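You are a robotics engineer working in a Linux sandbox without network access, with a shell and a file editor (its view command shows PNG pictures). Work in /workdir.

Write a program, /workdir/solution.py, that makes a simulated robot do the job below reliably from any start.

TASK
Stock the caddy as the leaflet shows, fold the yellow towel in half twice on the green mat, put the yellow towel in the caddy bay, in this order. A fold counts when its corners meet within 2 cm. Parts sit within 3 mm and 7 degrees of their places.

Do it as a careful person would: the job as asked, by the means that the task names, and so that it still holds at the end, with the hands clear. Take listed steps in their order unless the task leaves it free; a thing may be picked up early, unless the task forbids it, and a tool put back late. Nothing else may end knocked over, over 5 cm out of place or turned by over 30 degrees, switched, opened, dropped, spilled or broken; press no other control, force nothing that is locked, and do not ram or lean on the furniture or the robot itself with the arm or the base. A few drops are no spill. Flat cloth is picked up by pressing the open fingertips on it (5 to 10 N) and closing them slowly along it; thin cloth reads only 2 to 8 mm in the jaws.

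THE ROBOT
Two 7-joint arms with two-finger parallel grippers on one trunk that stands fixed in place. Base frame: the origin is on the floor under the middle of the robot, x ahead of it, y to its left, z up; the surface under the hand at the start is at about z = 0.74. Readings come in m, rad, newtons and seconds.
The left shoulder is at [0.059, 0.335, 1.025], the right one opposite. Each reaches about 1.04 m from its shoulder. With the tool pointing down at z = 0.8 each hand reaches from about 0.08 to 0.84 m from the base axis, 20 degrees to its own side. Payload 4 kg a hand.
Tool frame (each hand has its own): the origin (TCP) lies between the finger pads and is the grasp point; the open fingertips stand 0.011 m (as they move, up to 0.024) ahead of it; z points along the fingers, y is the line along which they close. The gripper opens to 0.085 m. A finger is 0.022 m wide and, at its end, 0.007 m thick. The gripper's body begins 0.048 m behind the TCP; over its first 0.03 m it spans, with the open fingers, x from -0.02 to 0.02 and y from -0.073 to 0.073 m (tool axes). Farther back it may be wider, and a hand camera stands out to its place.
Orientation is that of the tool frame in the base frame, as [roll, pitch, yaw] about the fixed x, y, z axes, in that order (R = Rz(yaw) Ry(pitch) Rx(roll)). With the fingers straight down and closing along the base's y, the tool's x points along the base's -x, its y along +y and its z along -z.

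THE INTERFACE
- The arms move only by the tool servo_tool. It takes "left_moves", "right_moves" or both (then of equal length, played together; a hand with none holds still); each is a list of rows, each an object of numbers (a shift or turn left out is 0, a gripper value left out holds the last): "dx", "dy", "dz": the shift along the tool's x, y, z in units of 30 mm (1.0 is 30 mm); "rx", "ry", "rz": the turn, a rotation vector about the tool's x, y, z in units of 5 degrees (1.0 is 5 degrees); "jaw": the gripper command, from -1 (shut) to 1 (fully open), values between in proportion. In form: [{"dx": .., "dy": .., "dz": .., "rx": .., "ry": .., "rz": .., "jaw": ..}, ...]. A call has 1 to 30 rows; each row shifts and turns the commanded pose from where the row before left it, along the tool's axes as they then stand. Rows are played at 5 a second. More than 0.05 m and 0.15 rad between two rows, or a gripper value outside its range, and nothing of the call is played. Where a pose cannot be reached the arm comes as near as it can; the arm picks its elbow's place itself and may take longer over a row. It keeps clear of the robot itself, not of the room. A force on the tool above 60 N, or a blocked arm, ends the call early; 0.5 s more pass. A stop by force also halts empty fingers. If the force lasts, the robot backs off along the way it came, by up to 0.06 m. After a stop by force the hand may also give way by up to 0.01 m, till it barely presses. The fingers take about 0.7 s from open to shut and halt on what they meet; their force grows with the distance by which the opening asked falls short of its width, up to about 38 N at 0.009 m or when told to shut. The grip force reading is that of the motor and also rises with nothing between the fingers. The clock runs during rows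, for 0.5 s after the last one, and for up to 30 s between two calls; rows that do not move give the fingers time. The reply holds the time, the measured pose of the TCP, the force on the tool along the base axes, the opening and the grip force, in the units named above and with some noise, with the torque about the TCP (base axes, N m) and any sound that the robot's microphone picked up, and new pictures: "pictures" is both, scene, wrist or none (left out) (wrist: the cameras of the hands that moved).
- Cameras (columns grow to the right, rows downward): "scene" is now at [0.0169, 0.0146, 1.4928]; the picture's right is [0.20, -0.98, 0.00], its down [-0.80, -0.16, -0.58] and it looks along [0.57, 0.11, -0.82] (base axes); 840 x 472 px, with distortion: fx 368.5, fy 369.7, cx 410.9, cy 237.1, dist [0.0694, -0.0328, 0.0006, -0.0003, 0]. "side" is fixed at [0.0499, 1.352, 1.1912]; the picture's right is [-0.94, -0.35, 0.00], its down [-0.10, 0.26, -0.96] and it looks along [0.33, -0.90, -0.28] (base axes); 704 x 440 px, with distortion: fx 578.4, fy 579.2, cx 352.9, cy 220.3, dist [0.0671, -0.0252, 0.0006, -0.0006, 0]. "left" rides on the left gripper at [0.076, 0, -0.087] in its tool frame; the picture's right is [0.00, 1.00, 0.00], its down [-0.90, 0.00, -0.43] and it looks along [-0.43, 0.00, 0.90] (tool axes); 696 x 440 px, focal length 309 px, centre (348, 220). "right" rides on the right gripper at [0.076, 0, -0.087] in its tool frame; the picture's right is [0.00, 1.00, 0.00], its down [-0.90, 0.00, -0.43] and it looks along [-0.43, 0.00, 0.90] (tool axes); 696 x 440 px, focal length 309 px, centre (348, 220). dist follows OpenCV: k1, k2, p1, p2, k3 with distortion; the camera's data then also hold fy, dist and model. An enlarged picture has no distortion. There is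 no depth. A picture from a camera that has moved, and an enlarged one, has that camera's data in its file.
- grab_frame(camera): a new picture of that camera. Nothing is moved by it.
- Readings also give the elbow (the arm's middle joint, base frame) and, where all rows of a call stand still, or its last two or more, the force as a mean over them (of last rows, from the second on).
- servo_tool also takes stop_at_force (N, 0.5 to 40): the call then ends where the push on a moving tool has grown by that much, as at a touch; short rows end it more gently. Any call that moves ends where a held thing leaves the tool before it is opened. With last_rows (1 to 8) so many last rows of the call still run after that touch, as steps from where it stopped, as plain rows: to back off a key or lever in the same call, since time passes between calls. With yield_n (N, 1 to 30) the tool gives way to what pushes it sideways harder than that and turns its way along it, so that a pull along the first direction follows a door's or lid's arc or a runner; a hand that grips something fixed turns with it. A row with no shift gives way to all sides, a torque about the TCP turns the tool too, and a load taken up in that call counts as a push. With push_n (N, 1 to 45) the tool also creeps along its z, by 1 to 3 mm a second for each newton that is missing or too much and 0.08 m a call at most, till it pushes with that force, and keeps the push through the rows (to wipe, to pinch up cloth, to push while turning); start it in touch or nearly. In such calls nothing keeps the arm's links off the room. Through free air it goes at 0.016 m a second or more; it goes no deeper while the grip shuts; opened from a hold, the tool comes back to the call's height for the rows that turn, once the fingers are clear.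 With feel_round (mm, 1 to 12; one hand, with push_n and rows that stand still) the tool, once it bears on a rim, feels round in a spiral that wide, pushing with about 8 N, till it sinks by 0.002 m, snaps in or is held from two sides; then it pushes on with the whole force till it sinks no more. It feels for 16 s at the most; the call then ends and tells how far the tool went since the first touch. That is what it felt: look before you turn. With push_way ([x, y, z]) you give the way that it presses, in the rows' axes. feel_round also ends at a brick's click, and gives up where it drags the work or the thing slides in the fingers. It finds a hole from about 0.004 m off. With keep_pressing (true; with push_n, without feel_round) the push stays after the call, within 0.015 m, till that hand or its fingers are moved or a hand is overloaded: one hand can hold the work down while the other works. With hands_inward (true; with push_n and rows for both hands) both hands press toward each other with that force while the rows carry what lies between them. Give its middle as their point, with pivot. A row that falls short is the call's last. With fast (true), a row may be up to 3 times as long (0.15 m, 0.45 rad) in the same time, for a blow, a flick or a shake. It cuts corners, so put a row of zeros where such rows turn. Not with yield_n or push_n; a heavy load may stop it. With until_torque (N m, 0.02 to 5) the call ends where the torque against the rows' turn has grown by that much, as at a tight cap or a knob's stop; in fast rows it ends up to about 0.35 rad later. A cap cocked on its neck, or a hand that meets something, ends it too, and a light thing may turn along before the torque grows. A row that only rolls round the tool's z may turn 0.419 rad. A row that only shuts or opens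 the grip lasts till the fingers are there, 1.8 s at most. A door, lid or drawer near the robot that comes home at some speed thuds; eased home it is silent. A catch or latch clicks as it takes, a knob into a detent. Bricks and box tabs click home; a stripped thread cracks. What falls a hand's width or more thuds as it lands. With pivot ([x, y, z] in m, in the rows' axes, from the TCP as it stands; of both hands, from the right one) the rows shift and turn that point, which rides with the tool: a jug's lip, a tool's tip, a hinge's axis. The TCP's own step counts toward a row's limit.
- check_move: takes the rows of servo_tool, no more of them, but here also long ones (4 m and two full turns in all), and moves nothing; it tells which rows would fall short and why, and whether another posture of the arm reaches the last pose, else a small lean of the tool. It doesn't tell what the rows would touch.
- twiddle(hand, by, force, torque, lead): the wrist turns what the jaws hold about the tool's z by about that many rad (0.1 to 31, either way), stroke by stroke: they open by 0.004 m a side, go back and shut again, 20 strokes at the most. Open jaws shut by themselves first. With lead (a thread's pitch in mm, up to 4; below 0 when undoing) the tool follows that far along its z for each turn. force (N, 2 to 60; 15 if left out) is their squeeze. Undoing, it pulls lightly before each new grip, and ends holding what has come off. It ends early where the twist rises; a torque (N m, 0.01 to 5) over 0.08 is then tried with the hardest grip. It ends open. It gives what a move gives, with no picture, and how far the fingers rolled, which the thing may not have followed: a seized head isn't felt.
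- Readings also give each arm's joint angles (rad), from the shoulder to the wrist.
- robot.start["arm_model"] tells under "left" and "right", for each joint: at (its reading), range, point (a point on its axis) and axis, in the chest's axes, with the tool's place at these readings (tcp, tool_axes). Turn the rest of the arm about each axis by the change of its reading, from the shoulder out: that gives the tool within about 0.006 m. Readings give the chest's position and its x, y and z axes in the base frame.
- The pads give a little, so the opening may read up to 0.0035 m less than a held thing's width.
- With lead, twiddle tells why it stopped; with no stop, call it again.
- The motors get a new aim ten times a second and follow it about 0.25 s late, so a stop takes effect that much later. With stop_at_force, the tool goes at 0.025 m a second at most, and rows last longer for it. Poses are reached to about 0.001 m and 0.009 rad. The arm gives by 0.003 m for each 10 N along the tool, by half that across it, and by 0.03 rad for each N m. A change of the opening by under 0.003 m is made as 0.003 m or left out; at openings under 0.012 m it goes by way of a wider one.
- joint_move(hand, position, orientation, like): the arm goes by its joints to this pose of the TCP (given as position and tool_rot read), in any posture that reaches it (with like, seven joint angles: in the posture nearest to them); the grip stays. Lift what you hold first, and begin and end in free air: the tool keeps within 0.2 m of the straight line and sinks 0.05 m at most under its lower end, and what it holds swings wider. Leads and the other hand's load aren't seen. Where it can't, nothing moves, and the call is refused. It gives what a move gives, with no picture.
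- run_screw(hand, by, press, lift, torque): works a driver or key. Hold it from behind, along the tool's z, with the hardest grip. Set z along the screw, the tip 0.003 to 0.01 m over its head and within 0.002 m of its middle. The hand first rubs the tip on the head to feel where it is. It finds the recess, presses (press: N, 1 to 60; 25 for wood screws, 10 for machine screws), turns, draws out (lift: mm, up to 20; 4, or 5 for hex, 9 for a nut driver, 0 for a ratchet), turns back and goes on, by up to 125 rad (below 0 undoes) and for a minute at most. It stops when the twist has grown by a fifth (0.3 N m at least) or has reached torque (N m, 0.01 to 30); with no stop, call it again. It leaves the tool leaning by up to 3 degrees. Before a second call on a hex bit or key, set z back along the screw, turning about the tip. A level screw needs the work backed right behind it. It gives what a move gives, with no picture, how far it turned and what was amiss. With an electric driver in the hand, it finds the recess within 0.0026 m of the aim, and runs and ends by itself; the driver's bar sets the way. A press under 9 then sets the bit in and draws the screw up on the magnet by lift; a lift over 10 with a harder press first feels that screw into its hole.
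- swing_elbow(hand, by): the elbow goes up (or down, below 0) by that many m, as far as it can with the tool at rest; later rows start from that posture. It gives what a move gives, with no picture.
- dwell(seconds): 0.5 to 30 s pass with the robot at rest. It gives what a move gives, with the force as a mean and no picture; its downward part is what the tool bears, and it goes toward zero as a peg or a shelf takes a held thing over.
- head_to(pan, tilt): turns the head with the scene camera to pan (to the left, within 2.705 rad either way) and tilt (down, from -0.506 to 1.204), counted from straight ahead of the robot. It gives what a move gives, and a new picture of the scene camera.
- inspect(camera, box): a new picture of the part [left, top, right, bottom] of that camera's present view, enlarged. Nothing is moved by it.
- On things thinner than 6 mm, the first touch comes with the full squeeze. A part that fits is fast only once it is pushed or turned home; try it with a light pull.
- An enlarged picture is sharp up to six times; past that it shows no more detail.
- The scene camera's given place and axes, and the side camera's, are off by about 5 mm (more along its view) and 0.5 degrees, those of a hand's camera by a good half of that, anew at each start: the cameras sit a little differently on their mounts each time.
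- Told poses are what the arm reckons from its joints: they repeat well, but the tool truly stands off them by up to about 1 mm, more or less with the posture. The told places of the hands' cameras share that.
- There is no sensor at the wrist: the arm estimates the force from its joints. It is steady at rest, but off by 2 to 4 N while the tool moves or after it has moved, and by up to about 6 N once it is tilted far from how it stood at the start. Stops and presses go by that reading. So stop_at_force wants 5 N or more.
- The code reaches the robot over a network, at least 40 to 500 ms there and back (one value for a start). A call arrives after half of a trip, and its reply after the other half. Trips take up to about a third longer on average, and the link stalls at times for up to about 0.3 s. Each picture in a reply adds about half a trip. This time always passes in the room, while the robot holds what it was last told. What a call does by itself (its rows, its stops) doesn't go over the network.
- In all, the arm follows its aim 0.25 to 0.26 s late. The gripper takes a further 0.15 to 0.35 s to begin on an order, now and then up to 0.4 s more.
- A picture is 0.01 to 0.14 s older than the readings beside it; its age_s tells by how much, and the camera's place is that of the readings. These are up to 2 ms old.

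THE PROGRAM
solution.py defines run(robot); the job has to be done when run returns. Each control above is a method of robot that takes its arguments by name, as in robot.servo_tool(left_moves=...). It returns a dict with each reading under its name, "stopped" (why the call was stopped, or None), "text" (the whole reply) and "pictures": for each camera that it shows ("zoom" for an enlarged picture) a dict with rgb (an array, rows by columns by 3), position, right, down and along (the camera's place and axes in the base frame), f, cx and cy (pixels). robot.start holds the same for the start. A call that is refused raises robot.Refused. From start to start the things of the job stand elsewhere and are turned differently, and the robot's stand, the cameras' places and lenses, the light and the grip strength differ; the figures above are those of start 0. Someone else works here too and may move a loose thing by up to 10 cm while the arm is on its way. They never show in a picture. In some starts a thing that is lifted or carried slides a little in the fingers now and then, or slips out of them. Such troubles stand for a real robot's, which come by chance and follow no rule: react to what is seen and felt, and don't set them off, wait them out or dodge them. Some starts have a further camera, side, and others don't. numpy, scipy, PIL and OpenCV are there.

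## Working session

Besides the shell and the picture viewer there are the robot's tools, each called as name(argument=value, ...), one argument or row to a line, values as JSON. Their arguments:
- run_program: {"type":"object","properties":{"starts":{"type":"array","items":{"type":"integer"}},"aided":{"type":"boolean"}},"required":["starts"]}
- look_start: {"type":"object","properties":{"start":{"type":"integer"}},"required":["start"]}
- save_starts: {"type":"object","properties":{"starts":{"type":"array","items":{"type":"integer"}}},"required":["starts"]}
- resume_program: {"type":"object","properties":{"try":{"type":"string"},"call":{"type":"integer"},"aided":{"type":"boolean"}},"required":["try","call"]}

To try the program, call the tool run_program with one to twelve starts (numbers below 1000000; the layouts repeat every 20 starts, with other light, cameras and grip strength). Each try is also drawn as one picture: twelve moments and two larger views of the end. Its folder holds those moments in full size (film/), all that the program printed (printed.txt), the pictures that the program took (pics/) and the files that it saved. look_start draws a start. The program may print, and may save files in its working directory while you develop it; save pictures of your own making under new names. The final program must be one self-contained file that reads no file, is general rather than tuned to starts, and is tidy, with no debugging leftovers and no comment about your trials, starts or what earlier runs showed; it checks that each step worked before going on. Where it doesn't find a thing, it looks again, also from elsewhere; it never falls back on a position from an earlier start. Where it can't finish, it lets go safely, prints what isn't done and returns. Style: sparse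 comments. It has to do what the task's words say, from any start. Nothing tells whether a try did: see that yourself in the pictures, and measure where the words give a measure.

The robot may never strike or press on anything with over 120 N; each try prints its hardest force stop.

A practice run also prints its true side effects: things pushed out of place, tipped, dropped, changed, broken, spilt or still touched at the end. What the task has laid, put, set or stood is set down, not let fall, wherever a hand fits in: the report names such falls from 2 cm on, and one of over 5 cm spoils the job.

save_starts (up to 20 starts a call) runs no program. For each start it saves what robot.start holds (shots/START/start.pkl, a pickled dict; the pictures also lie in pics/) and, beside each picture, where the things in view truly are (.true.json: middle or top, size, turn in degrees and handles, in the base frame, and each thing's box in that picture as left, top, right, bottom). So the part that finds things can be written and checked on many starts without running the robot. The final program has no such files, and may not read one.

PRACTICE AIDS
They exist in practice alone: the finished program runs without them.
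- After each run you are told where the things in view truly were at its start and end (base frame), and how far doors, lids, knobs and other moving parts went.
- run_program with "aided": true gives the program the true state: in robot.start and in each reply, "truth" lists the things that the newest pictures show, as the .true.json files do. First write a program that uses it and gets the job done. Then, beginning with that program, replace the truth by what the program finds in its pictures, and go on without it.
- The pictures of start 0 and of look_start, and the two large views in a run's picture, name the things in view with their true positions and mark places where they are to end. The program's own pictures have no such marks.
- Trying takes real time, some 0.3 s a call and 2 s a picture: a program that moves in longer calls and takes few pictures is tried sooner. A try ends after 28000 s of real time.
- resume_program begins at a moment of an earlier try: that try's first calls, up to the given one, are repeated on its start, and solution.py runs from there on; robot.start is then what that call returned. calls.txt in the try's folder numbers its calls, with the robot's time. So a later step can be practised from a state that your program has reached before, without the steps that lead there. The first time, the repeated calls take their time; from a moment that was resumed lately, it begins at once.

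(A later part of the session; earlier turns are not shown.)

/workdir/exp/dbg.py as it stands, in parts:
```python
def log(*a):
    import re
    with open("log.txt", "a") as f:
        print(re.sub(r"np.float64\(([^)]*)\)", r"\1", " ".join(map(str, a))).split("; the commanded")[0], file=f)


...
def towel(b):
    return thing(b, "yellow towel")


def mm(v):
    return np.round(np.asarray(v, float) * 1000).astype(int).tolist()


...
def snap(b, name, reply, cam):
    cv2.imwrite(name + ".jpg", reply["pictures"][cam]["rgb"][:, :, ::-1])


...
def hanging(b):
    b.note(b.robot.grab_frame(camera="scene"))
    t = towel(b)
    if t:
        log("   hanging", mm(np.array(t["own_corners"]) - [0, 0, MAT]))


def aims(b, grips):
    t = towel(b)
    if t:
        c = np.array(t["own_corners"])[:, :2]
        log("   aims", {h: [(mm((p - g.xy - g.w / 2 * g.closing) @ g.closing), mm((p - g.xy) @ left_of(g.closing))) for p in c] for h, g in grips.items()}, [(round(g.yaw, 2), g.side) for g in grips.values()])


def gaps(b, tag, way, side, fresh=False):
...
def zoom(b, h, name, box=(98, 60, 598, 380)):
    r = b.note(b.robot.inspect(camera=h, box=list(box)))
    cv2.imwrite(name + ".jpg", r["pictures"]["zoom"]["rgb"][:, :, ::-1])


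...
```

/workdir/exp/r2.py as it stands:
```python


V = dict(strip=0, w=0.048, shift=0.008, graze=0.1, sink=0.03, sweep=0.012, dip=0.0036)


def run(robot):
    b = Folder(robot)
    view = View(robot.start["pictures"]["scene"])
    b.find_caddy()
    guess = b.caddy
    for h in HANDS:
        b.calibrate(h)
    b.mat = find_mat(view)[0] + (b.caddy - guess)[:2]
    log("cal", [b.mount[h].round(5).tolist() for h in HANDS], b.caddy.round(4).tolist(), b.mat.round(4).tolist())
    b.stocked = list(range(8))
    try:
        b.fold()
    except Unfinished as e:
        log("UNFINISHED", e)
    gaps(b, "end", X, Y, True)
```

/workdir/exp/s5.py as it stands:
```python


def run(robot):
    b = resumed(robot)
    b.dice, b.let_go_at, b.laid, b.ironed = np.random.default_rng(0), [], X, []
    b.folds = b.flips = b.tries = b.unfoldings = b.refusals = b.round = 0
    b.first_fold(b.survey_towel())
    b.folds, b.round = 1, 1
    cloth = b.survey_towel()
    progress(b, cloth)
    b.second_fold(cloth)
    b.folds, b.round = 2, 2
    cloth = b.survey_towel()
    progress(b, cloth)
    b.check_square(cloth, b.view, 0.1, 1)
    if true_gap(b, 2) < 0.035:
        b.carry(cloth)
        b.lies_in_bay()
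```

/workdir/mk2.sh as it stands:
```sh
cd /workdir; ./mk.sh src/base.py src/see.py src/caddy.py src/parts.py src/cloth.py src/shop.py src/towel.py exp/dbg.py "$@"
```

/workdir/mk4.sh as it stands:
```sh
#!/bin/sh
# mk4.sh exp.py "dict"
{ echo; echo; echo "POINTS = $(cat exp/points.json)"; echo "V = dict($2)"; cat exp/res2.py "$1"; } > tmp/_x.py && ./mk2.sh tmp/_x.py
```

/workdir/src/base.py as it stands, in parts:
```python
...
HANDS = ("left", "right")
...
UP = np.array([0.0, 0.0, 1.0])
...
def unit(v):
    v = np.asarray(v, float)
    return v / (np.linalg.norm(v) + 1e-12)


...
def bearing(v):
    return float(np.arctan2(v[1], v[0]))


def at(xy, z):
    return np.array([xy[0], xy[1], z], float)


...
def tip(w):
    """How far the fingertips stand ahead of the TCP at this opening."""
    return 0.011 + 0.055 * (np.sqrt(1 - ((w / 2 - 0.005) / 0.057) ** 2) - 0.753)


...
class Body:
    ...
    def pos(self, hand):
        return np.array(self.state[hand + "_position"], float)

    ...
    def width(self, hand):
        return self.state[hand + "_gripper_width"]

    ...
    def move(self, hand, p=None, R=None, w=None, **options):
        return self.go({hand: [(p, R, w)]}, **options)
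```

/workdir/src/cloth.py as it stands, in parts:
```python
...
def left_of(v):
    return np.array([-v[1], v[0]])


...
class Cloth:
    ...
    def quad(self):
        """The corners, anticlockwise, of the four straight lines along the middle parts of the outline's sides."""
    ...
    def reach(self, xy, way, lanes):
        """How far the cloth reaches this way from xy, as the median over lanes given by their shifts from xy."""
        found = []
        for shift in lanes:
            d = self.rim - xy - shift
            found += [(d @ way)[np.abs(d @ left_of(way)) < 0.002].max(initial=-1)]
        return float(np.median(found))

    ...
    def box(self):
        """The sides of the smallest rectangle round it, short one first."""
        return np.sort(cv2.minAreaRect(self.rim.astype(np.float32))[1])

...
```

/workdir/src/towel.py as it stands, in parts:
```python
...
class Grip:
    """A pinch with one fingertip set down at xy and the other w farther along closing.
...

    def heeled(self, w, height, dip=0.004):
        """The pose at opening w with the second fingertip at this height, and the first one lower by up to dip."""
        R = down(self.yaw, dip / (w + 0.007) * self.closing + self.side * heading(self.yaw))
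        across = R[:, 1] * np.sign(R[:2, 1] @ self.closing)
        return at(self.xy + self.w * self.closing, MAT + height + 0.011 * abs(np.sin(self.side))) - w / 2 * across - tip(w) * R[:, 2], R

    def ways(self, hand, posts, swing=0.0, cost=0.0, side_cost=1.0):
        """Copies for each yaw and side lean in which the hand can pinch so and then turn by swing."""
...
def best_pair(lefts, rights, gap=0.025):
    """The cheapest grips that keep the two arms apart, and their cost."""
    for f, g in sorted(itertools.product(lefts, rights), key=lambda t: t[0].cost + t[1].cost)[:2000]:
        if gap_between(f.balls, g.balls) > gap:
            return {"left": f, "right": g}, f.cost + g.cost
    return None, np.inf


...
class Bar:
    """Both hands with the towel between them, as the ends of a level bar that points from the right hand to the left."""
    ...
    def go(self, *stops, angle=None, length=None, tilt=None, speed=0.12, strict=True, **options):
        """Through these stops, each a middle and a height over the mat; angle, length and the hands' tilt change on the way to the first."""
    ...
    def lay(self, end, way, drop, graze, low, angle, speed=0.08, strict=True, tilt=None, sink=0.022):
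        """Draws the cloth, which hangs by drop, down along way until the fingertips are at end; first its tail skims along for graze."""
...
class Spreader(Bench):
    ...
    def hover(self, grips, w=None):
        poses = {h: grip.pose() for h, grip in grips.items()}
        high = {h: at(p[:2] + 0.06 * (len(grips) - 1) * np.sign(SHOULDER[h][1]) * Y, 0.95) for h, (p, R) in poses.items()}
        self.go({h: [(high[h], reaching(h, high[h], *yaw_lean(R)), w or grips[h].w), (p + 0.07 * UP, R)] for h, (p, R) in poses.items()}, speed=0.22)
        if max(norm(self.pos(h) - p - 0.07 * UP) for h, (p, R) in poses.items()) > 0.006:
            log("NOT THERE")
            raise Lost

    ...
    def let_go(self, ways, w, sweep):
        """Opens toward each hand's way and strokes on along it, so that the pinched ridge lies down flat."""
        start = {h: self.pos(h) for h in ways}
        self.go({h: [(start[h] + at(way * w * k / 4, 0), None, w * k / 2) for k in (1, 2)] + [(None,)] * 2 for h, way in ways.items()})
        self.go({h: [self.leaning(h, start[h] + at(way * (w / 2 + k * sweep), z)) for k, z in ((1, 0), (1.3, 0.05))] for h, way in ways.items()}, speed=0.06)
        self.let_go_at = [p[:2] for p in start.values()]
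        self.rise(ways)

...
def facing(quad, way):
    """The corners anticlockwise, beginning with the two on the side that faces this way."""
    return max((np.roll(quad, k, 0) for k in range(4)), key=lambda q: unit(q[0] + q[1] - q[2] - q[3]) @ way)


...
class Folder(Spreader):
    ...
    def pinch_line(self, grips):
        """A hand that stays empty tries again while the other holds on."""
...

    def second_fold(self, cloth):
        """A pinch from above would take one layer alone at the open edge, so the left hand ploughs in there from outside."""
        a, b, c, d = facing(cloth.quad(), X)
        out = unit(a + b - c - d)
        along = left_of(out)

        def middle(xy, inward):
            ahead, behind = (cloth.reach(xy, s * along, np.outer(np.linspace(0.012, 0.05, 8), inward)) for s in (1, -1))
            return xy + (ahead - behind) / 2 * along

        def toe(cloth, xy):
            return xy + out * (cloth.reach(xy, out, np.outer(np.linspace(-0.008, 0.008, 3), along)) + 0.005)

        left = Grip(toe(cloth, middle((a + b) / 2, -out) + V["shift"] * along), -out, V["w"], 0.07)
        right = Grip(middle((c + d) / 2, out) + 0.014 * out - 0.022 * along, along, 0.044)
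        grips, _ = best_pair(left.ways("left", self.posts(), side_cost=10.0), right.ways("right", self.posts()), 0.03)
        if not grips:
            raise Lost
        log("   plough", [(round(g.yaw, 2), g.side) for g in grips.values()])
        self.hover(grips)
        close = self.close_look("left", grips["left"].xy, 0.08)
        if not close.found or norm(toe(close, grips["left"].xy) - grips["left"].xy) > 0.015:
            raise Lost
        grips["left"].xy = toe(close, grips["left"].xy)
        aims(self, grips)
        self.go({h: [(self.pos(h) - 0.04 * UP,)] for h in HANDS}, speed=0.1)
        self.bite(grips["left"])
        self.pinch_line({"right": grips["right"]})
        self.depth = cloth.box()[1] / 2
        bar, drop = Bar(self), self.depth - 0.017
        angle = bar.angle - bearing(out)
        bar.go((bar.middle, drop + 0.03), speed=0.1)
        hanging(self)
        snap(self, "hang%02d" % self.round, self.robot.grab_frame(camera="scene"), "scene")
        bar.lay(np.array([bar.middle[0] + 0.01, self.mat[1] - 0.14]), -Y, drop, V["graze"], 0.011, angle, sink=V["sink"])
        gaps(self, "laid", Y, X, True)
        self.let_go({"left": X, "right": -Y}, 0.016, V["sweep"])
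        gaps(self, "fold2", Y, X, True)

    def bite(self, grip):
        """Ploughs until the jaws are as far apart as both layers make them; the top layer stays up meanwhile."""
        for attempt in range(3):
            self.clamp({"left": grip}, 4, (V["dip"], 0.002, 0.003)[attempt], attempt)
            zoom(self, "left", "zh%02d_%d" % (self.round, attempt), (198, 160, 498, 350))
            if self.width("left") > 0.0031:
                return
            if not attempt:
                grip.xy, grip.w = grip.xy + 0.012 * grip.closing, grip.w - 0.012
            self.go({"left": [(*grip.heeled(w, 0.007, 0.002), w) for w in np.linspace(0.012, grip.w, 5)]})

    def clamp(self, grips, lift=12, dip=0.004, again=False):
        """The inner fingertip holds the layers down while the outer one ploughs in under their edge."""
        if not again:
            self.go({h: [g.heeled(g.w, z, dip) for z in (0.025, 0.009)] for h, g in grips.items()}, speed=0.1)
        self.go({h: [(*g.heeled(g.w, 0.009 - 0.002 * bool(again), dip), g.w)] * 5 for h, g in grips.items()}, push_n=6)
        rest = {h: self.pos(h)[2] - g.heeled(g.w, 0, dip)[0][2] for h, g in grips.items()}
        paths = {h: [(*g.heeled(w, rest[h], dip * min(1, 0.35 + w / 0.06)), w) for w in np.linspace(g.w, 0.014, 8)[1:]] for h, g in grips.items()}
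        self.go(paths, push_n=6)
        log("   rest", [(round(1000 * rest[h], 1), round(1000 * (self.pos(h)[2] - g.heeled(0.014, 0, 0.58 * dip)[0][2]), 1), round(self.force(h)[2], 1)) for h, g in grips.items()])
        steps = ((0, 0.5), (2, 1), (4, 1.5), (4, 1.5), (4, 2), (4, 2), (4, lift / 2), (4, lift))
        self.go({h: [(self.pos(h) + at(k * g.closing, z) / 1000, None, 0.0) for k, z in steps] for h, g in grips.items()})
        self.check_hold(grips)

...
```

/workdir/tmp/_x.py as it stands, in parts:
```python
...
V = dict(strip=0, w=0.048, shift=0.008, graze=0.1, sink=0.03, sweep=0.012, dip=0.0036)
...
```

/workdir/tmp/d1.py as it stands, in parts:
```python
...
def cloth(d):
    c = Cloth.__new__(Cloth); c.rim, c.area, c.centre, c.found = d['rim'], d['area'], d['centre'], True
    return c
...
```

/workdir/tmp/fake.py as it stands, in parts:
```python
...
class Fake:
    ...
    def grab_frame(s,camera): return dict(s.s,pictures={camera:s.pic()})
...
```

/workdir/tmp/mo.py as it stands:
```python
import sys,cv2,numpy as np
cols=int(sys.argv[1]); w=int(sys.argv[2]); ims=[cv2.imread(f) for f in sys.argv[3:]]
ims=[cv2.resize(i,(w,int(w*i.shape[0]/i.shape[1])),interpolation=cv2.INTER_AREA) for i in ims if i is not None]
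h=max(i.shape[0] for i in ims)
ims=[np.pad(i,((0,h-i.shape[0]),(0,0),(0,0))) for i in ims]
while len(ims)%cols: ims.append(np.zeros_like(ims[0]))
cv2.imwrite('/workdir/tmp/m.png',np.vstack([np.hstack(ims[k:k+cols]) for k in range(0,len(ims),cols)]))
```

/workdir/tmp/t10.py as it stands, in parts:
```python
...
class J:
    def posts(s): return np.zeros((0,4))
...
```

resume_program(
  try="065_start7",
  call=74,
  aided=true,
)

```text
start 7: the program crashed; ended at 248 s after 40 calls; force stops 0; side effects: caddy towel is still touched; picture: runs/082_start7/film.png
truly, at the start (base frame, m): mix oil bottle middle [0.442, -0.335, 0.789], turned -63.0 degrees; mix oil bottle middle [0.577, -0.186, 0.789], turned -117.0 degrees; fuel stabilizer bottle middle [0.526, -0.339, 0.796], turned -91.0 degrees; grease jar middle [0.51, -0.231, 0.769], turned -170.0 degrees; plug socket middle [0.308, -0.17, 0.771], turned 0.0 degrees; long spark plug middle [0.36, -0.182, 0.787], turned 0.0 degrees; long spark plug middle [0.36, -0.23, 0.787], turned 0.0 degrees; tire gauge middle [0.36, -0.278, 0.808], turned 0.0 degrees; yellow towel middle [0.529, 0.277, 0.76], its own corners [[0.533, 0.291, 0.743], [0.453, 0.226, 0.746], [0.455, 0.21, 0.757], [0.662, 0.313, 0.744]], 28% lying open; green mat top [0.5, 0.335, 0.742], turned -90.0 degrees; caddy bay top [0.419, -0.01, 0.744], turned -90.0 degrees; tractor caddy middle [0.475, -0.01, 0.757], turned -90.0 degrees; leaflet middle [0.828, -0.079, 0.873], turned -98.0 degrees
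truly, at the end (base frame, m): mix oil bottle middle [0.442, -0.335, 0.789], turned -63.0 degrees; mix oil bottle middle [0.577, -0.186, 0.789], turned -117.0 degrees; fuel stabilizer bottle middle [0.526, -0.339, 0.796], turned -91.0 degrees; grease jar middle [0.51, -0.231, 0.769], turned -170.0 degrees; plug socket middle [0.308, -0.17, 0.771], turned 0.0 degrees; long spark plug middle [0.36, -0.182, 0.787], turned 0.0 degrees; long spark plug middle [0.36, -0.23, 0.787], turned 0.0 degrees; tire gauge middle [0.36, -0.278, 0.808], turned 0.0 degrees; yellow towel middle [0.443, 0.315, 0.812], its own corners [[0.438, 0.374, 0.745], [0.488, 0.28, 0.745], [0.508, 0.267, 0.743], [0.424, 0.386, 0.75]], 17% lying open; green mat top [0.5, 0.335, 0.742], turned -90.0 degrees; caddy bay top [0.419, -0.01, 0.744], turned -90.0 degrees; tractor caddy middle [0.475, -0.01, 0.757], turned -90.0 degrees; starter pawl box middle [0.4, 0.7, 0.75], turned 7.0 degrees
Traceback (most recent call last):
  File "solution.py", line 1894, in run
    b.second_fold(cloth)
    ~~~~~~~~~~~~~^^^^^^^
  File "solution.py", line 1499, in second_fold
    bar.go((bar.middle, drop + 0.03), speed=0.1)
    ~~~~~~^^^^^^^^^^^^^^^^^^^^^^^^^^^^^^^^^^^^^^
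  File "solution.py", line 1078, in go
    raise Lost
<run_path>.Lost
```

```bash
cd /workdir; cut -c1-330 runs/082_start7/log.txt; python3 tmp/mo.py 3 600 runs/082_start7/it01.jpg runs/082_start7/zh*.jpg runs/082_start7/film/*1[01]*.png
```

```text
cal [[0.00047, -0.00307, 0.00279, 0.00025, -4e-05, -7e-05], [-0.00021, 0.00065, 0.00094, 0.0, -0.0003, -0.0001]] [0.4749, -0.0097, -0.0009] [0.5029, 0.3423]
from 065_start7:74
   centre left moved [-1, 0] edge 324
   centre right moved [-12, 1] edge 330
   aims {'left': [(158, 11), (150, -278), (-169, -255), (-161, 31)], 'right': [(170, 260), (161, -29), (-158, -6), (-150, 280)]} [(-1.44, 0.0), (-1.44, -0.05)]
   down [1.9, 2.2] [7.1, 7.4] [0.0, -0.05]
   pinched line [0.0021, 0.0023]
   gaps fold1 [((0, 3), [-5, 3, 0]), ((2, 1), [-1, -3, 1])]
=== 1 196.4 folds 1 area 0.53 box [172, 307] short [7, 0, 1, 7] stray 5 0.51 [[473, 501, 748], [619, 241, 744], [619, 244, 743], [467, 501, 748]]
   gaps now [((2, 1), [-3, 0, 1]), ((0, 3), [0, -6, 0])]
   plough [(-4.18, 0.0), (3.67, -0.3)]
   aims {'left': [(-14, -141), (-8, 157), (-10, 154), (-8, -144)], 'right': [(149, -146), (-149, -141), (-147, -142), (152, -141)]} [(-4.18, 0.0), (3.67, -0.3)]
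   rest [(2.7, 1.6, 4.9)]
   pinched [0.0023]
   rest [(1.7, 1.4, 5.1)]
   pinched [0.0023]
   rest [(2.4, 1.7, 6.4)]
   pinched [0.0023]
   down [4.7] [5.9] [-0.3]
   pinched line [0.0048]
LOST False [0.0357, 0.0021] [([528, 371, 933], [-1, -2, 1], array([-0.7,  1.4, -0.1]), (2.10347114779108, array([-0.07151946, -0.13185206])), (2.1019498521994553, array([-0.06827782, -0.12731694]))), ([425, 297, 929], [0, -2, -4], array([ 0.9, -0.1, -0.1]), (-2.605344611802487, array([0.07151946, 0.20185206])), (-2.6139894619843
left_position: [0.5283, 0.3709, 0.933]
left_tool_rot: [3.018, -0.075, -1.035]
left_force: [-0.7, 1.4, -0.1]
left_wrist_torque: [-0.13, -0.13, 0.06]
left_gripper_width: 0.0357
left_grasp_f
```

View /workdir/tmp/m.png

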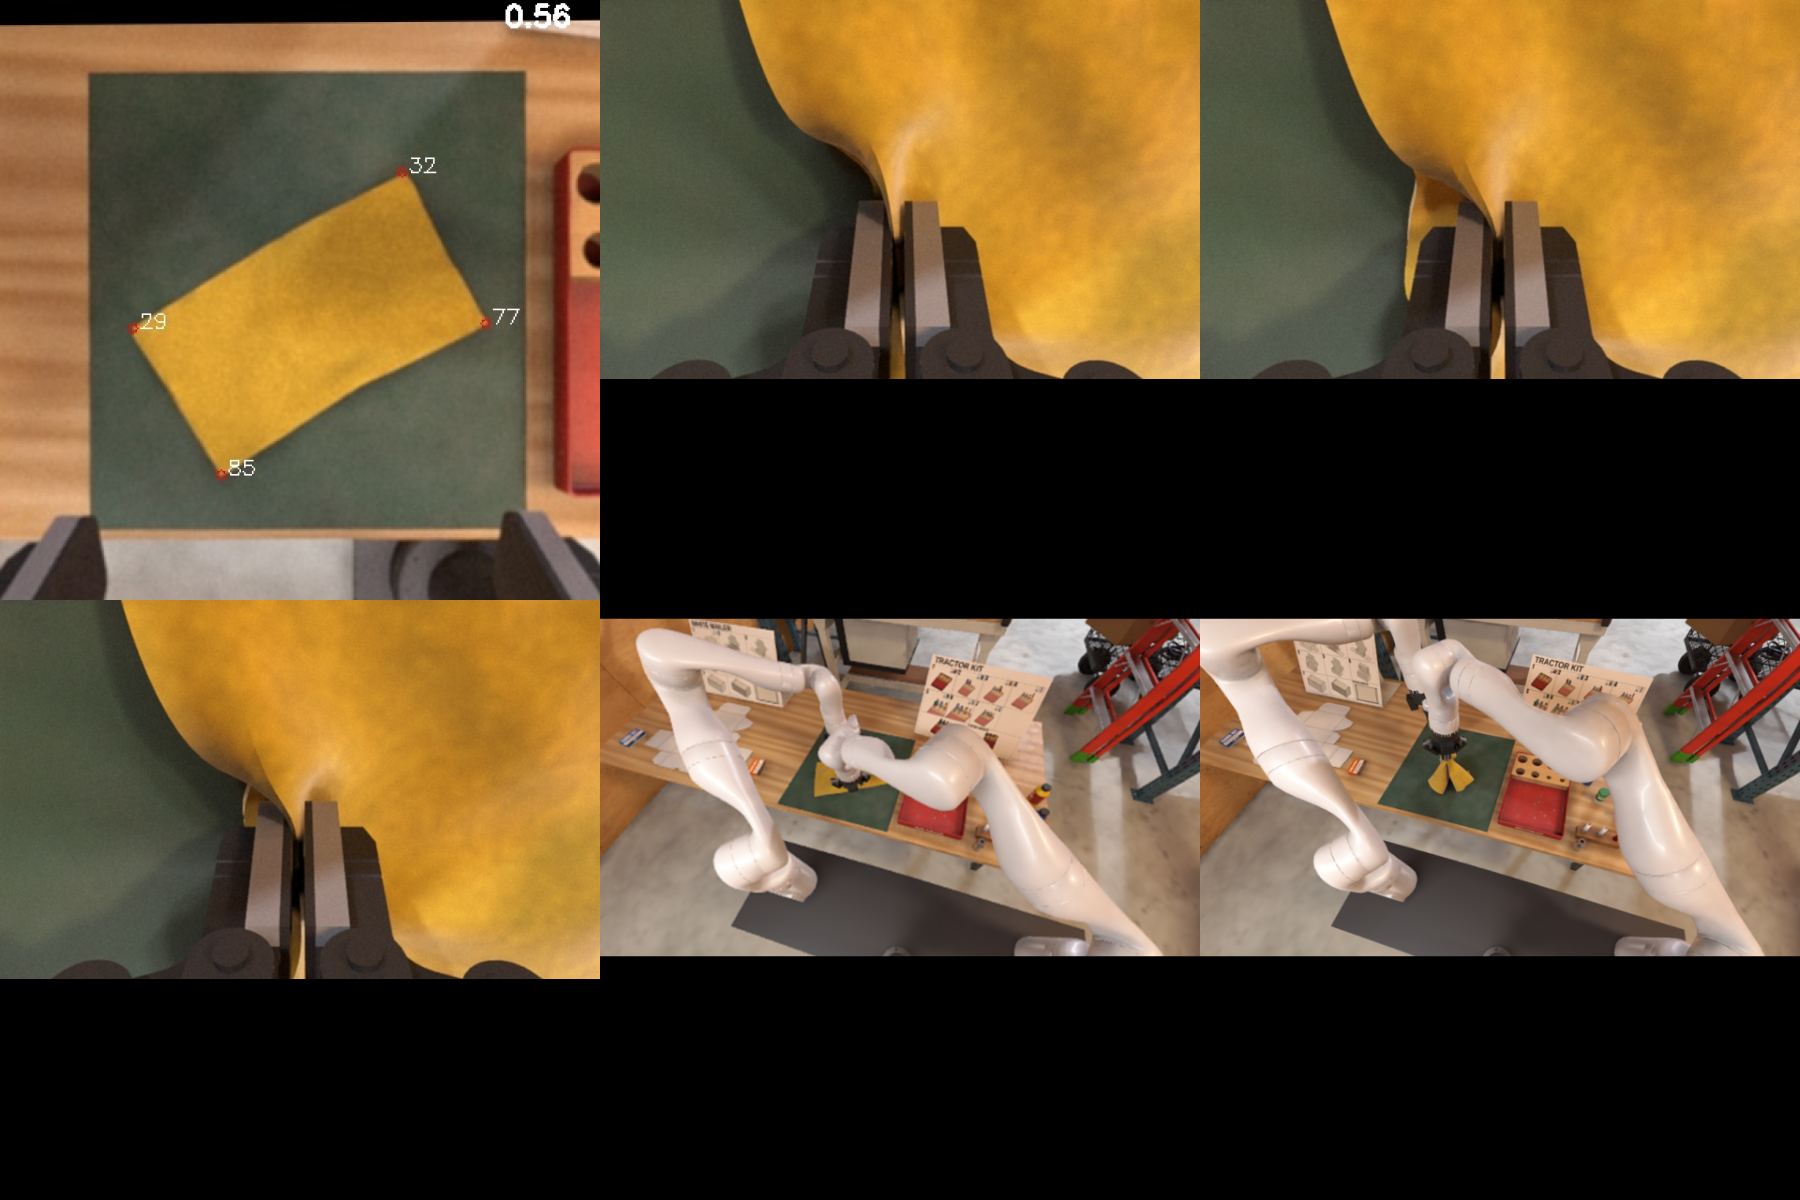

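```bash
cd /workdir && python3 - <<'E'
s=open('src/towel.py').read()
i=s.index('    def bite(self'); j=s.index('    def clamp(self')
s=s[:i]+s[j:]
s=s.replace('''        self.bite(grips["left"])
''','''        self.clamp({"left": grips["left"]}, 4, V["dip"])
        zoom(self, "left", "zh%02d_a" % self.round, (198, 160, 498, 350))
''')
s=s.replace('''        bar.go((bar.middle, drop + 0.03), speed=0.1)
        hanging(self)
''','''        bar.go((bar.middle, 0.035), speed=0.1)
        snap(self, "zh%02d_b" % self.round, self.robot.grab_frame(camera="left"), "left")
        bar.go((bar.middle, drop + 0.03), speed=0.1)
        log("   widths", [self.width(h) for h in HANDS])
        hanging(self)
''')
s=s.replace('''dip=0.004, again=False):''','''dip=0.004):''').replace('''        if not again:
            self.go({h: [g.heeled(g.w, z, dip) for z in (0.025, 0.009)]''','''        self.go({h: [g.heeled(g.w, z, dip) for z in (0.025, 0.009)]''').replace("0.009 - 0.002 * bool(again)","0.009")
open('src/towel.py','w').write(s)
E
./mk4.sh exp/s5.py 'strip=0, w=0.048, shift=0.008, graze=0.1, sink=0.03, sweep=0.012, dip=0.0036'; grep -n "" runs/082_start7/calls.txt | sed -n '75,100p' | cut -c1-150
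```

```text
75:75 161.2 s servo_tool
76:76 161.4 s grab_frame
77:77 165.9 s servo_tool
78:78 166.0 s grab_frame
79:79 166.2 s grab_frame
80:80 168.0 s servo_tool
81:81 172.6 s servo_tool
82:82 174.9 s servo_tool
83:83 177.8 s servo_tool
84:84 180.8 s servo_tool
85:85 186.1 s servo_tool
86:86 187.5 s servo_tool
87:87 189.8 s servo_tool
88:88 191.6 s servo_tool
89:89 191.7 s grab_frame
90:90 196.4 s servo_tool
91:91 196.6 s grab_frame
92:92 201.0 s servo_tool
93:93 201.1 s grab_frame
94:94 202.3 s servo_tool
95:95 203.3 s servo_tool
96:96 205.0 s servo_tool
97:97 207.1 s servo_tool
98:98 214.7 s servo_tool
99:99 214.8 s inspect
100:100 216.5 s servo_tool
```

resume_program(
  try="065_start7",
  call=74,
  aided=true,
)

```text
start 7: the program ran to its end; ended at 250 s after 43 calls; force stops 0; side effects: none; picture: runs/083_start7/film.png
truly, at the start (base frame, m): mix oil bottle middle [0.442, -0.335, 0.789], turned -63.0 degrees; mix oil bottle middle [0.577, -0.186, 0.789], turned -117.0 degrees; fuel stabilizer bottle middle [0.526, -0.339, 0.796], turned -91.0 degrees; grease jar middle [0.51, -0.231, 0.769], turned -170.0 degrees; plug socket middle [0.308, -0.17, 0.771], turned 0.0 degrees; long spark plug middle [0.36, -0.182, 0.787], turned 0.0 degrees; long spark plug middle [0.36, -0.23, 0.787], turned 0.0 degrees; tire gauge middle [0.36, -0.278, 0.808], turned 0.0 degrees; yellow towel middle [0.529, 0.277, 0.76], its own corners [[0.533, 0.291, 0.743], [0.453, 0.226, 0.746], [0.455, 0.21, 0.757], [0.662, 0.313, 0.744]], 28% lying open; green mat top [0.5, 0.335, 0.742], turned -90.0 degrees; caddy bay top [0.419, -0.01, 0.744], turned -90.0 degrees; tractor caddy middle [0.475, -0.01, 0.757], turned -90.0 degrees; leaflet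 middle [0.828, -0.079, 0.873], turned -98.0 degrees
truly, at the end (base frame, m): mix oil bottle middle [0.442, -0.335, 0.789], turned -63.0 degrees; mix oil bottle middle [0.577, -0.186, 0.789], turned -117.0 degrees; fuel stabilizer bottle middle [0.526, -0.339, 0.796], turned -91.0 degrees; grease jar middle [0.51, -0.231, 0.769], turned -170.0 degrees; plug socket middle [0.308, -0.17, 0.771], turned 0.0 degrees; long spark plug middle [0.36, -0.182, 0.787], turned 0.0 degrees; long spark plug middle [0.36, -0.23, 0.787], turned 0.0 degrees; tire gauge middle [0.36, -0.278, 0.808], turned 0.0 degrees; yellow towel middle [0.5, 0.247, 0.748], its own corners [[0.569, 0.341, 0.746], [0.599, 0.253, 0.747], [0.598, 0.256, 0.754], [0.568, 0.335, 0.745]], 29% lying open; green mat top [0.5, 0.335, 0.742], turned -90.0 degrees; caddy bay top [0.419, -0.01, 0.744], turned -90.0 degrees; tractor caddy middle [0.475, -0.01, 0.757], turned -90.0 degrees; leaflet middle [0.828, -0.079, 0.873], turned -98.0 degrees
```

```bash
cd /workdir; cut -c1-330 runs/083_start7/log.txt; python3 tmp/mo.py 3 600 runs/083_start7/zh*.jpg runs/083_start7/hang*.jpg runs/083_start7/it02.jpg  runs/083_start7/film/*0[789]*.png
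```

```text
cal [[0.00047, -0.00307, 0.00279, 0.00025, -4e-05, -7e-05], [-0.00021, 0.00065, 0.00094, 0.0, -0.0003, -0.0001]] [0.4749, -0.0097, -0.0009] [0.5029, 0.3423]
from 065_start7:74
   centre left moved [-1, 0] edge 324
   centre right moved [-12, 1] edge 330
   aims {'left': [(158, 11), (150, -278), (-169, -255), (-161, 31)], 'right': [(170, 260), (161, -29), (-158, -6), (-150, 280)]} [(-1.44, 0.0), (-1.44, -0.05)]
   down [2.0, 2.3] [5.9, 6.5] [0.0, -0.05]
   pinched line [0.0021, 0.0028]
   gaps fold1 [((3, 0), [4, -1, 1]), ((2, 1), [-2, -1, 1])]
=== 1 203.1 folds 1 area 0.53 box [174, 305] short [8, 1, 1, 7] stray 8 0.5 [[475, 503, 749], [621, 244, 744], [622, 246, 743], [471, 502, 748]]
   gaps now [((2, 1), [-2, -1, 1]), ((3, 0), [1, 4, 1])]
   plough [(-4.18, 0.0), (3.67, -0.3)]
   aims {'left': [(-11, -142), (-7, 155), (-9, 154), (-7, -143)], 'right': [(150, -144), (-148, -140), (-146, -141), (151, -140)]} [(-4.18, 0.0), (3.67, -0.3)]
   rest [(2.9, 1.7, 6.9)]
   pinched [0.0037]
   down [4.5] [6.9] [-0.3]
   pinched line [0.0023]
   widths [0.0037, 0.0023]
   hanging [[538, 430, 84], [575, 363, 78], [561, 373, 79], [529, 402, 70]]
   gaps laid max 89 [(3, [0, 0, 2]), (0, [2, 2, 4]), (1, [-83, 30, 5]), (2, [-79, 27, 14])]
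   gaps fold2 max 93 [(3, [0, 0, 3]), (0, [6, 1, 4]), (1, [-82, 31, 5]), (2, [-79, 30, 12])]
=== 2 249.7 folds 2 area 0.30 box [190, 193] short [2, 5, 2, 31] stray 22 0.29 [[569, 341, 746], [599, 253, 747], [598, 256, 754], [568, 335, 745]]
   gaps now max 93 [(3, [0, 0, 3]), (0, [6, 1, 4]), (1, [-82, 31, 5]), (2, [-79, 30, 12])]
   square [190, 193] depth 19
   square top [-1, -1] tips 2 all 3 tip [-5, 4]
```

View /workdir/tmp/m.png

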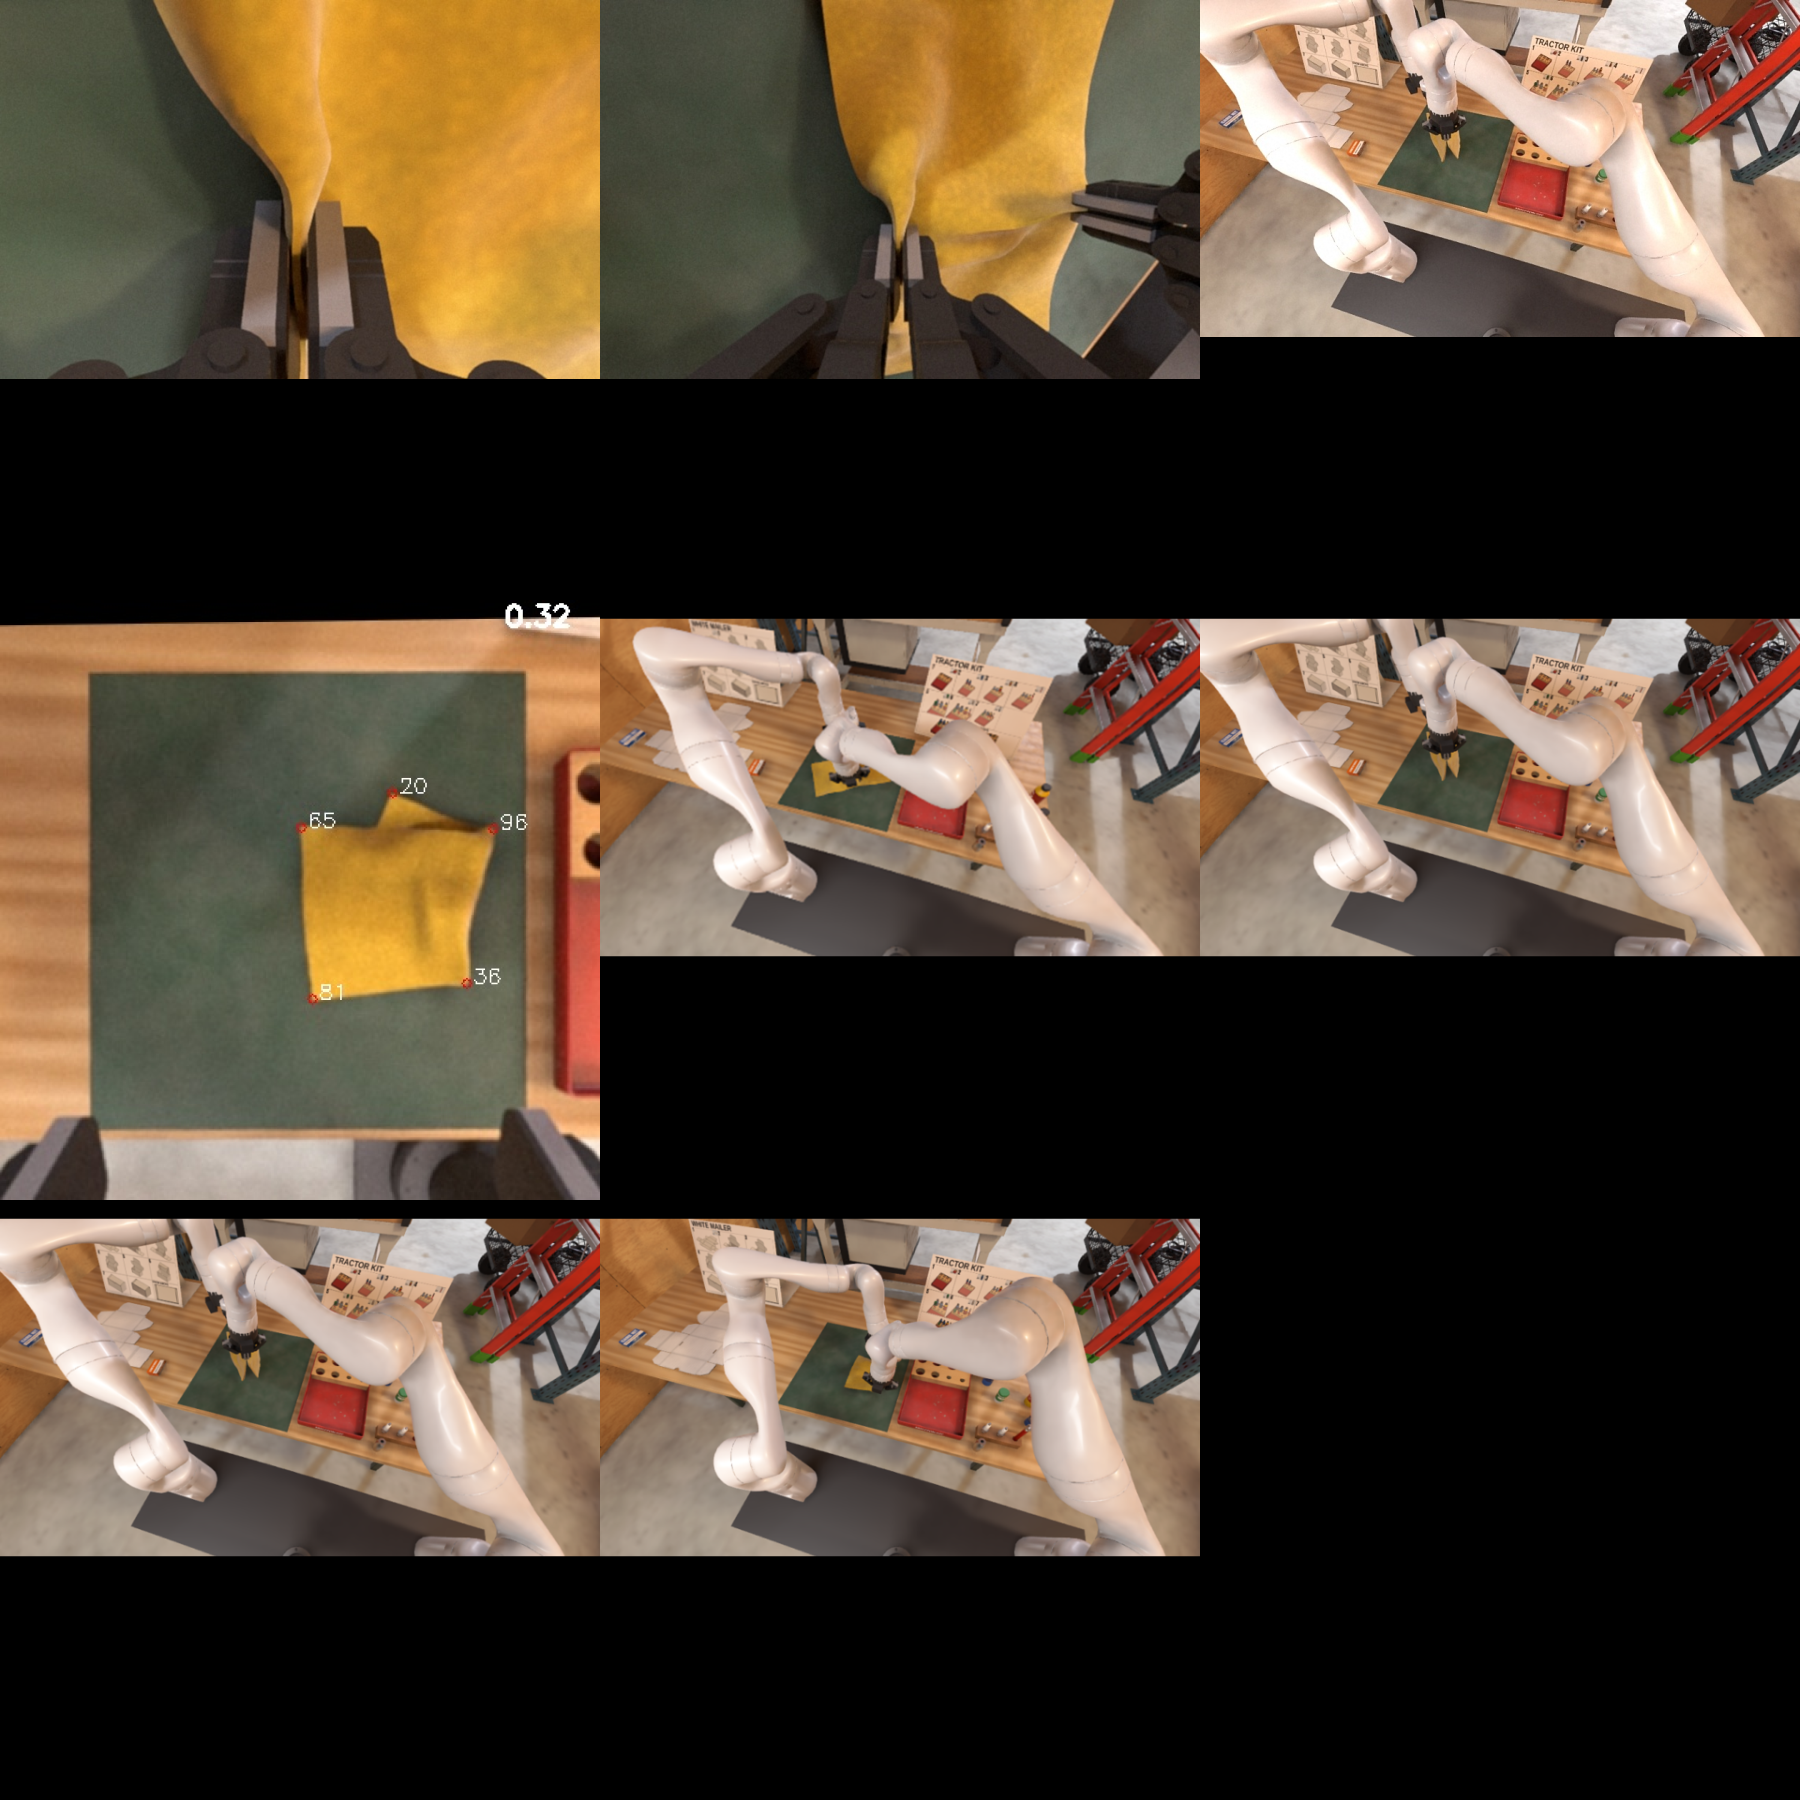

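```bash
cd /workdir && cp src/towel.py towel_v083.py.bak && python3 - <<'E'
s=open('src/towel.py').read()
i=s.index('    def second_fold(self'); j=s.index('    def clamp(self')
new='''    def second_fold(self, cloth):
        """A pinch from above would take one layer alone at the open edge; drawn by the closed edge, both rise in a tent."""
        a, b, c, d = facing(cloth.quad(), X)
        out = unit(a + b - c - d)
        along = left_of(out)

        def middle(xy, inward):
            ahead, behind = (cloth.reach(xy, s * along, np.outer(np.linspace(0.012, 0.05, 8), inward)) for s in (1, -1))
            return xy + (ahead - behind) / 2 * along

        far, near = middle((a + b) / 2, -out) - 0.018 * out, middle((c + d) / 2, out) + 0.014 * out
        left, right = Grip(far - V["w"] / 2 * along, along, V["w"]), Grip(near - 0.022 * along, along, 0.044)
        grips, _ = best_pair(left.ways("left", self.posts()), right.ways("right", self.posts()), 0.03)
        if not grips:
            raise Lost
        log("   tent", [(round(g.yaw, 2), g.side) for g in grips.values()])
        self.hover(grips)
        aims(self, grips)
        self.pinch_line({"right": grips["right"]})
        zoom(self, "left", "zh%02d_0" % self.round)
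        for k in range(V["steps"]):
            shift = at(-0.02 * unit(far - near), 0)
            self.go({h: [(self.pos(h) + shift + (h == "right") * V["rise"] * UP,)] for h in HANDS}, speed=0.04)
            zoom(self, "left", "zh%02d_%d" % (self.round, k + 1))
            gaps(self, "drawn", out, along, True)
            log("   ", mm(np.array(towel(self)["own_corners"])[:, :2] @ along))
        self.move("left", self.pos("left") - (0.07 - V["over"]) * UP, speed=0.08)
        zoom(self, "left", "zh%02d_a" % self.round)
        self.go({"left": [(self.pos("left") + (tip(w) - tip(V["w"])) * UP, None, w) for w in np.r_[np.linspace(V["w"], 0, 7), 0, 0]]})
        log("   widths", [self.width(h) for h in HANDS])
        zoom(self, "left", "zh%02d_b" % self.round)
        self.depth = cloth.box()[1] / 2
        bar, drop = Bar(self), self.depth - 0.017
        angle = bar.angle - bearing(out)
        bar.go((bar.middle, drop + 0.03), speed=0.1)
        log("   widths", [self.width(h) for h in HANDS])
        hanging(self)
        snap(self, "hang%02d" % self.round, self.robot.grab_frame(camera="scene"), "scene")
        bar.lay(np.array([bar.middle[0] + 0.03, self.mat[1] - 0.14]), -Y, drop, V["graze"], 0.011, angle, sink=V["sink"])
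        gaps(self, "laid", Y, X, True)
        self.let_go({h: -Y for h in HANDS}, 0.016, V["sweep"])
        gaps(self, "fold2", Y, X, True)

'''
s=s[:i]+new+s[j:]
open('src/towel.py','w').write(s)
E
sed -i 's/^V = dict.*/V = dict(strip=0, w=0.06, steps=3, rise=0.0, over=0.008, graze=0.12, sink=0.035, sweep=0.02)/' exp/r2.py
./mk2.sh exp/r2.py && python3 tmp/fake4.py 7 1 2>&1 | awk 'NR%3==0 || !/gap/' | tail -20
./mk4.sh exp/s5.py 'strip=0, w=0.06, steps=3, rise=0.0, over=0.008, graze=0.12, sink=0.035, sweep=0.02'
```

```text
7 [0.5   0.335]
  done 10 9s
1 [0.65  0.235]
  done 10 9s
```

resume_program(
  try="065_start7",
  call=74,
  aided=true,
)

```text
start 7: the program ran to its end; ended at 248 s after 48 calls; force stops 0; side effects: none; picture: runs/084_start7/film.png
truly, at the start (base frame, m): mix oil bottle middle [0.442, -0.335, 0.789], turned -63.0 degrees; mix oil bottle middle [0.577, -0.186, 0.789], turned -117.0 degrees; fuel stabilizer bottle middle [0.526, -0.339, 0.796], turned -91.0 degrees; grease jar middle [0.51, -0.231, 0.769], turned -170.0 degrees; plug socket middle [0.308, -0.17, 0.771], turned 0.0 degrees; long spark plug middle [0.36, -0.182, 0.787], turned 0.0 degrees; long spark plug middle [0.36, -0.23, 0.787], turned 0.0 degrees; tire gauge middle [0.36, -0.278, 0.808], turned 0.0 degrees; yellow towel middle [0.529, 0.277, 0.76], its own corners [[0.533, 0.291, 0.743], [0.453, 0.226, 0.746], [0.455, 0.21, 0.757], [0.662, 0.313, 0.744]], 28% lying open; green mat top [0.5, 0.335, 0.742], turned -90.0 degrees; caddy bay top [0.419, -0.01, 0.744], turned -90.0 degrees; tractor caddy middle [0.475, -0.01, 0.757], turned -90.0 degrees; leaflet middle [0.828, -0.079, 0.873], turned -98.0 degrees
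truly, at the end (base frame, m): mix oil bottle middle [0.442, -0.335, 0.789], turned -63.0 degrees; mix oil bottle middle [0.577, -0.186, 0.789], turned -117.0 degrees; fuel stabilizer bottle middle [0.526, -0.339, 0.796], turned -91.0 degrees; grease jar middle [0.51, -0.231, 0.769], turned -170.0 degrees; plug socket middle [0.308, -0.17, 0.771], turned 0.0 degrees; long spark plug middle [0.36, -0.182, 0.787], turned 0.0 degrees; long spark plug middle [0.36, -0.23, 0.787], turned 0.0 degrees; tire gauge middle [0.36, -0.278, 0.808], turned 0.0 degrees; yellow towel middle [0.466, 0.244, 0.747], its own corners [[0.552, 0.296, 0.749], [0.56, 0.283, 0.746], [0.558, 0.295, 0.75], [0.536, 0.327, 0.749]], 27% lying open; green mat top [0.5, 0.335, 0.742], turned -90.0 degrees; caddy bay top [0.419, -0.01, 0.744], turned -90.0 degrees; tractor caddy middle [0.475, -0.01, 0.757], turned -90.0 degrees; leaflet middle [0.828, -0.079, 0.873], turned -98.0 degrees
```

```bash
cd /workdir; cut -c1-330 runs/084_start7/log.txt; python3 tmp/mo.py 3 600 runs/084_start7/zh*.jpg runs/084_start7/hang*.jpg runs/084_start7/it02.jpg
```

```text
cal [[0.00047, -0.00307, 0.00279, 0.00025, -4e-05, -7e-05], [-0.00021, 0.00065, 0.00094, 0.0, -0.0003, -0.0001]] [0.4749, -0.0097, -0.0009] [0.5029, 0.3423]
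from 065_start7:74
   centre left moved [-1, 0] edge 324
   centre right moved [-12, 1] edge 330
   aims {'left': [(158, 11), (150, -278), (-169, -255), (-161, 31)], 'right': [(170, 260), (161, -29), (-158, -6), (-150, 280)]} [(-1.44, 0.0), (-1.44, -0.05)]
   down [2.0, 2.3] [5.9, 6.5] [0.0, -0.05]
   pinched line [0.0021, 0.0028]
   gaps fold1 [((0, 3), [-4, 2, 0]), ((2, 1), [-1, -2, 1])]
=== 1 203.0 folds 1 area 0.53 box [173, 306] short [6, 0, 0, 7] stray 6 0.51 [[474, 502, 748], [621, 244, 744], [621, 246, 743], [469, 502, 748]]
   gaps now [((2, 1), [-2, 0, 1]), ((0, 3), [0, -5, 0])]
   tent [(3.67, 0.05), (3.67, -0.2)]
   aims {'left': [(149, -11), (-148, -7), (-146, -8), (152, -7)], 'right': [(149, -145), (-148, -141), (-146, -142), (151, -141)]} [(3.67, 0.05), (3.67, -0.2)]
   down [3.9] [7.2] [-0.2]
   pinched line [0.0023]
   gaps drawn [((0, 3), [-2, 3, 1]), ((2, 1), [-6, 0, 2])]
    [182, -92, -92, 186]
   gaps drawn [((0, 3), [-1, 4, 0]), ((2, 1), [-4, 0, 2])]
    [178, -84, -84, 182]
   gaps drawn [((0, 3), [-1, 5, 0]), ((2, 1), [-5, 1, 2])]
    [172, -77, -78, 177]
   widths [0.0048, 0.0023]
   widths [0.0048, 0.0023]
   hanging [[491, 367, 54], [512, 355, 65], [498, 365, 57], [492, 351, 29]]
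   gaps laid max 52 [(0, [0, 0, 4]), (1, [-30, 11, 4]), (3, [18, -10, 7]), (2, [-16, 8, 10])]
   gaps fold2 max 50 [(1, [0, 0, 4]), (0, [13, -8, 7]), (3, [44, -24, 7]), (2, [12, -2, 8])]
=== 2 247.0 folds 2 area 0.29 box [175, 178] short [6, 4, 1, 32] stray 24 0.27 [[552, 296, 749], [560, 283, 746], [558, 295, 750], [536, 327, 749]]
   gaps now max 50 [(1, [0, 0, 4]), (0, [13, -8, 7]), (3, [44, -24, 7]), (2, [12, -2, 8])]
   square [175, 178] depth 11
   square top [-2, -9] tips 41 all 44 tip [-11, -32]
```

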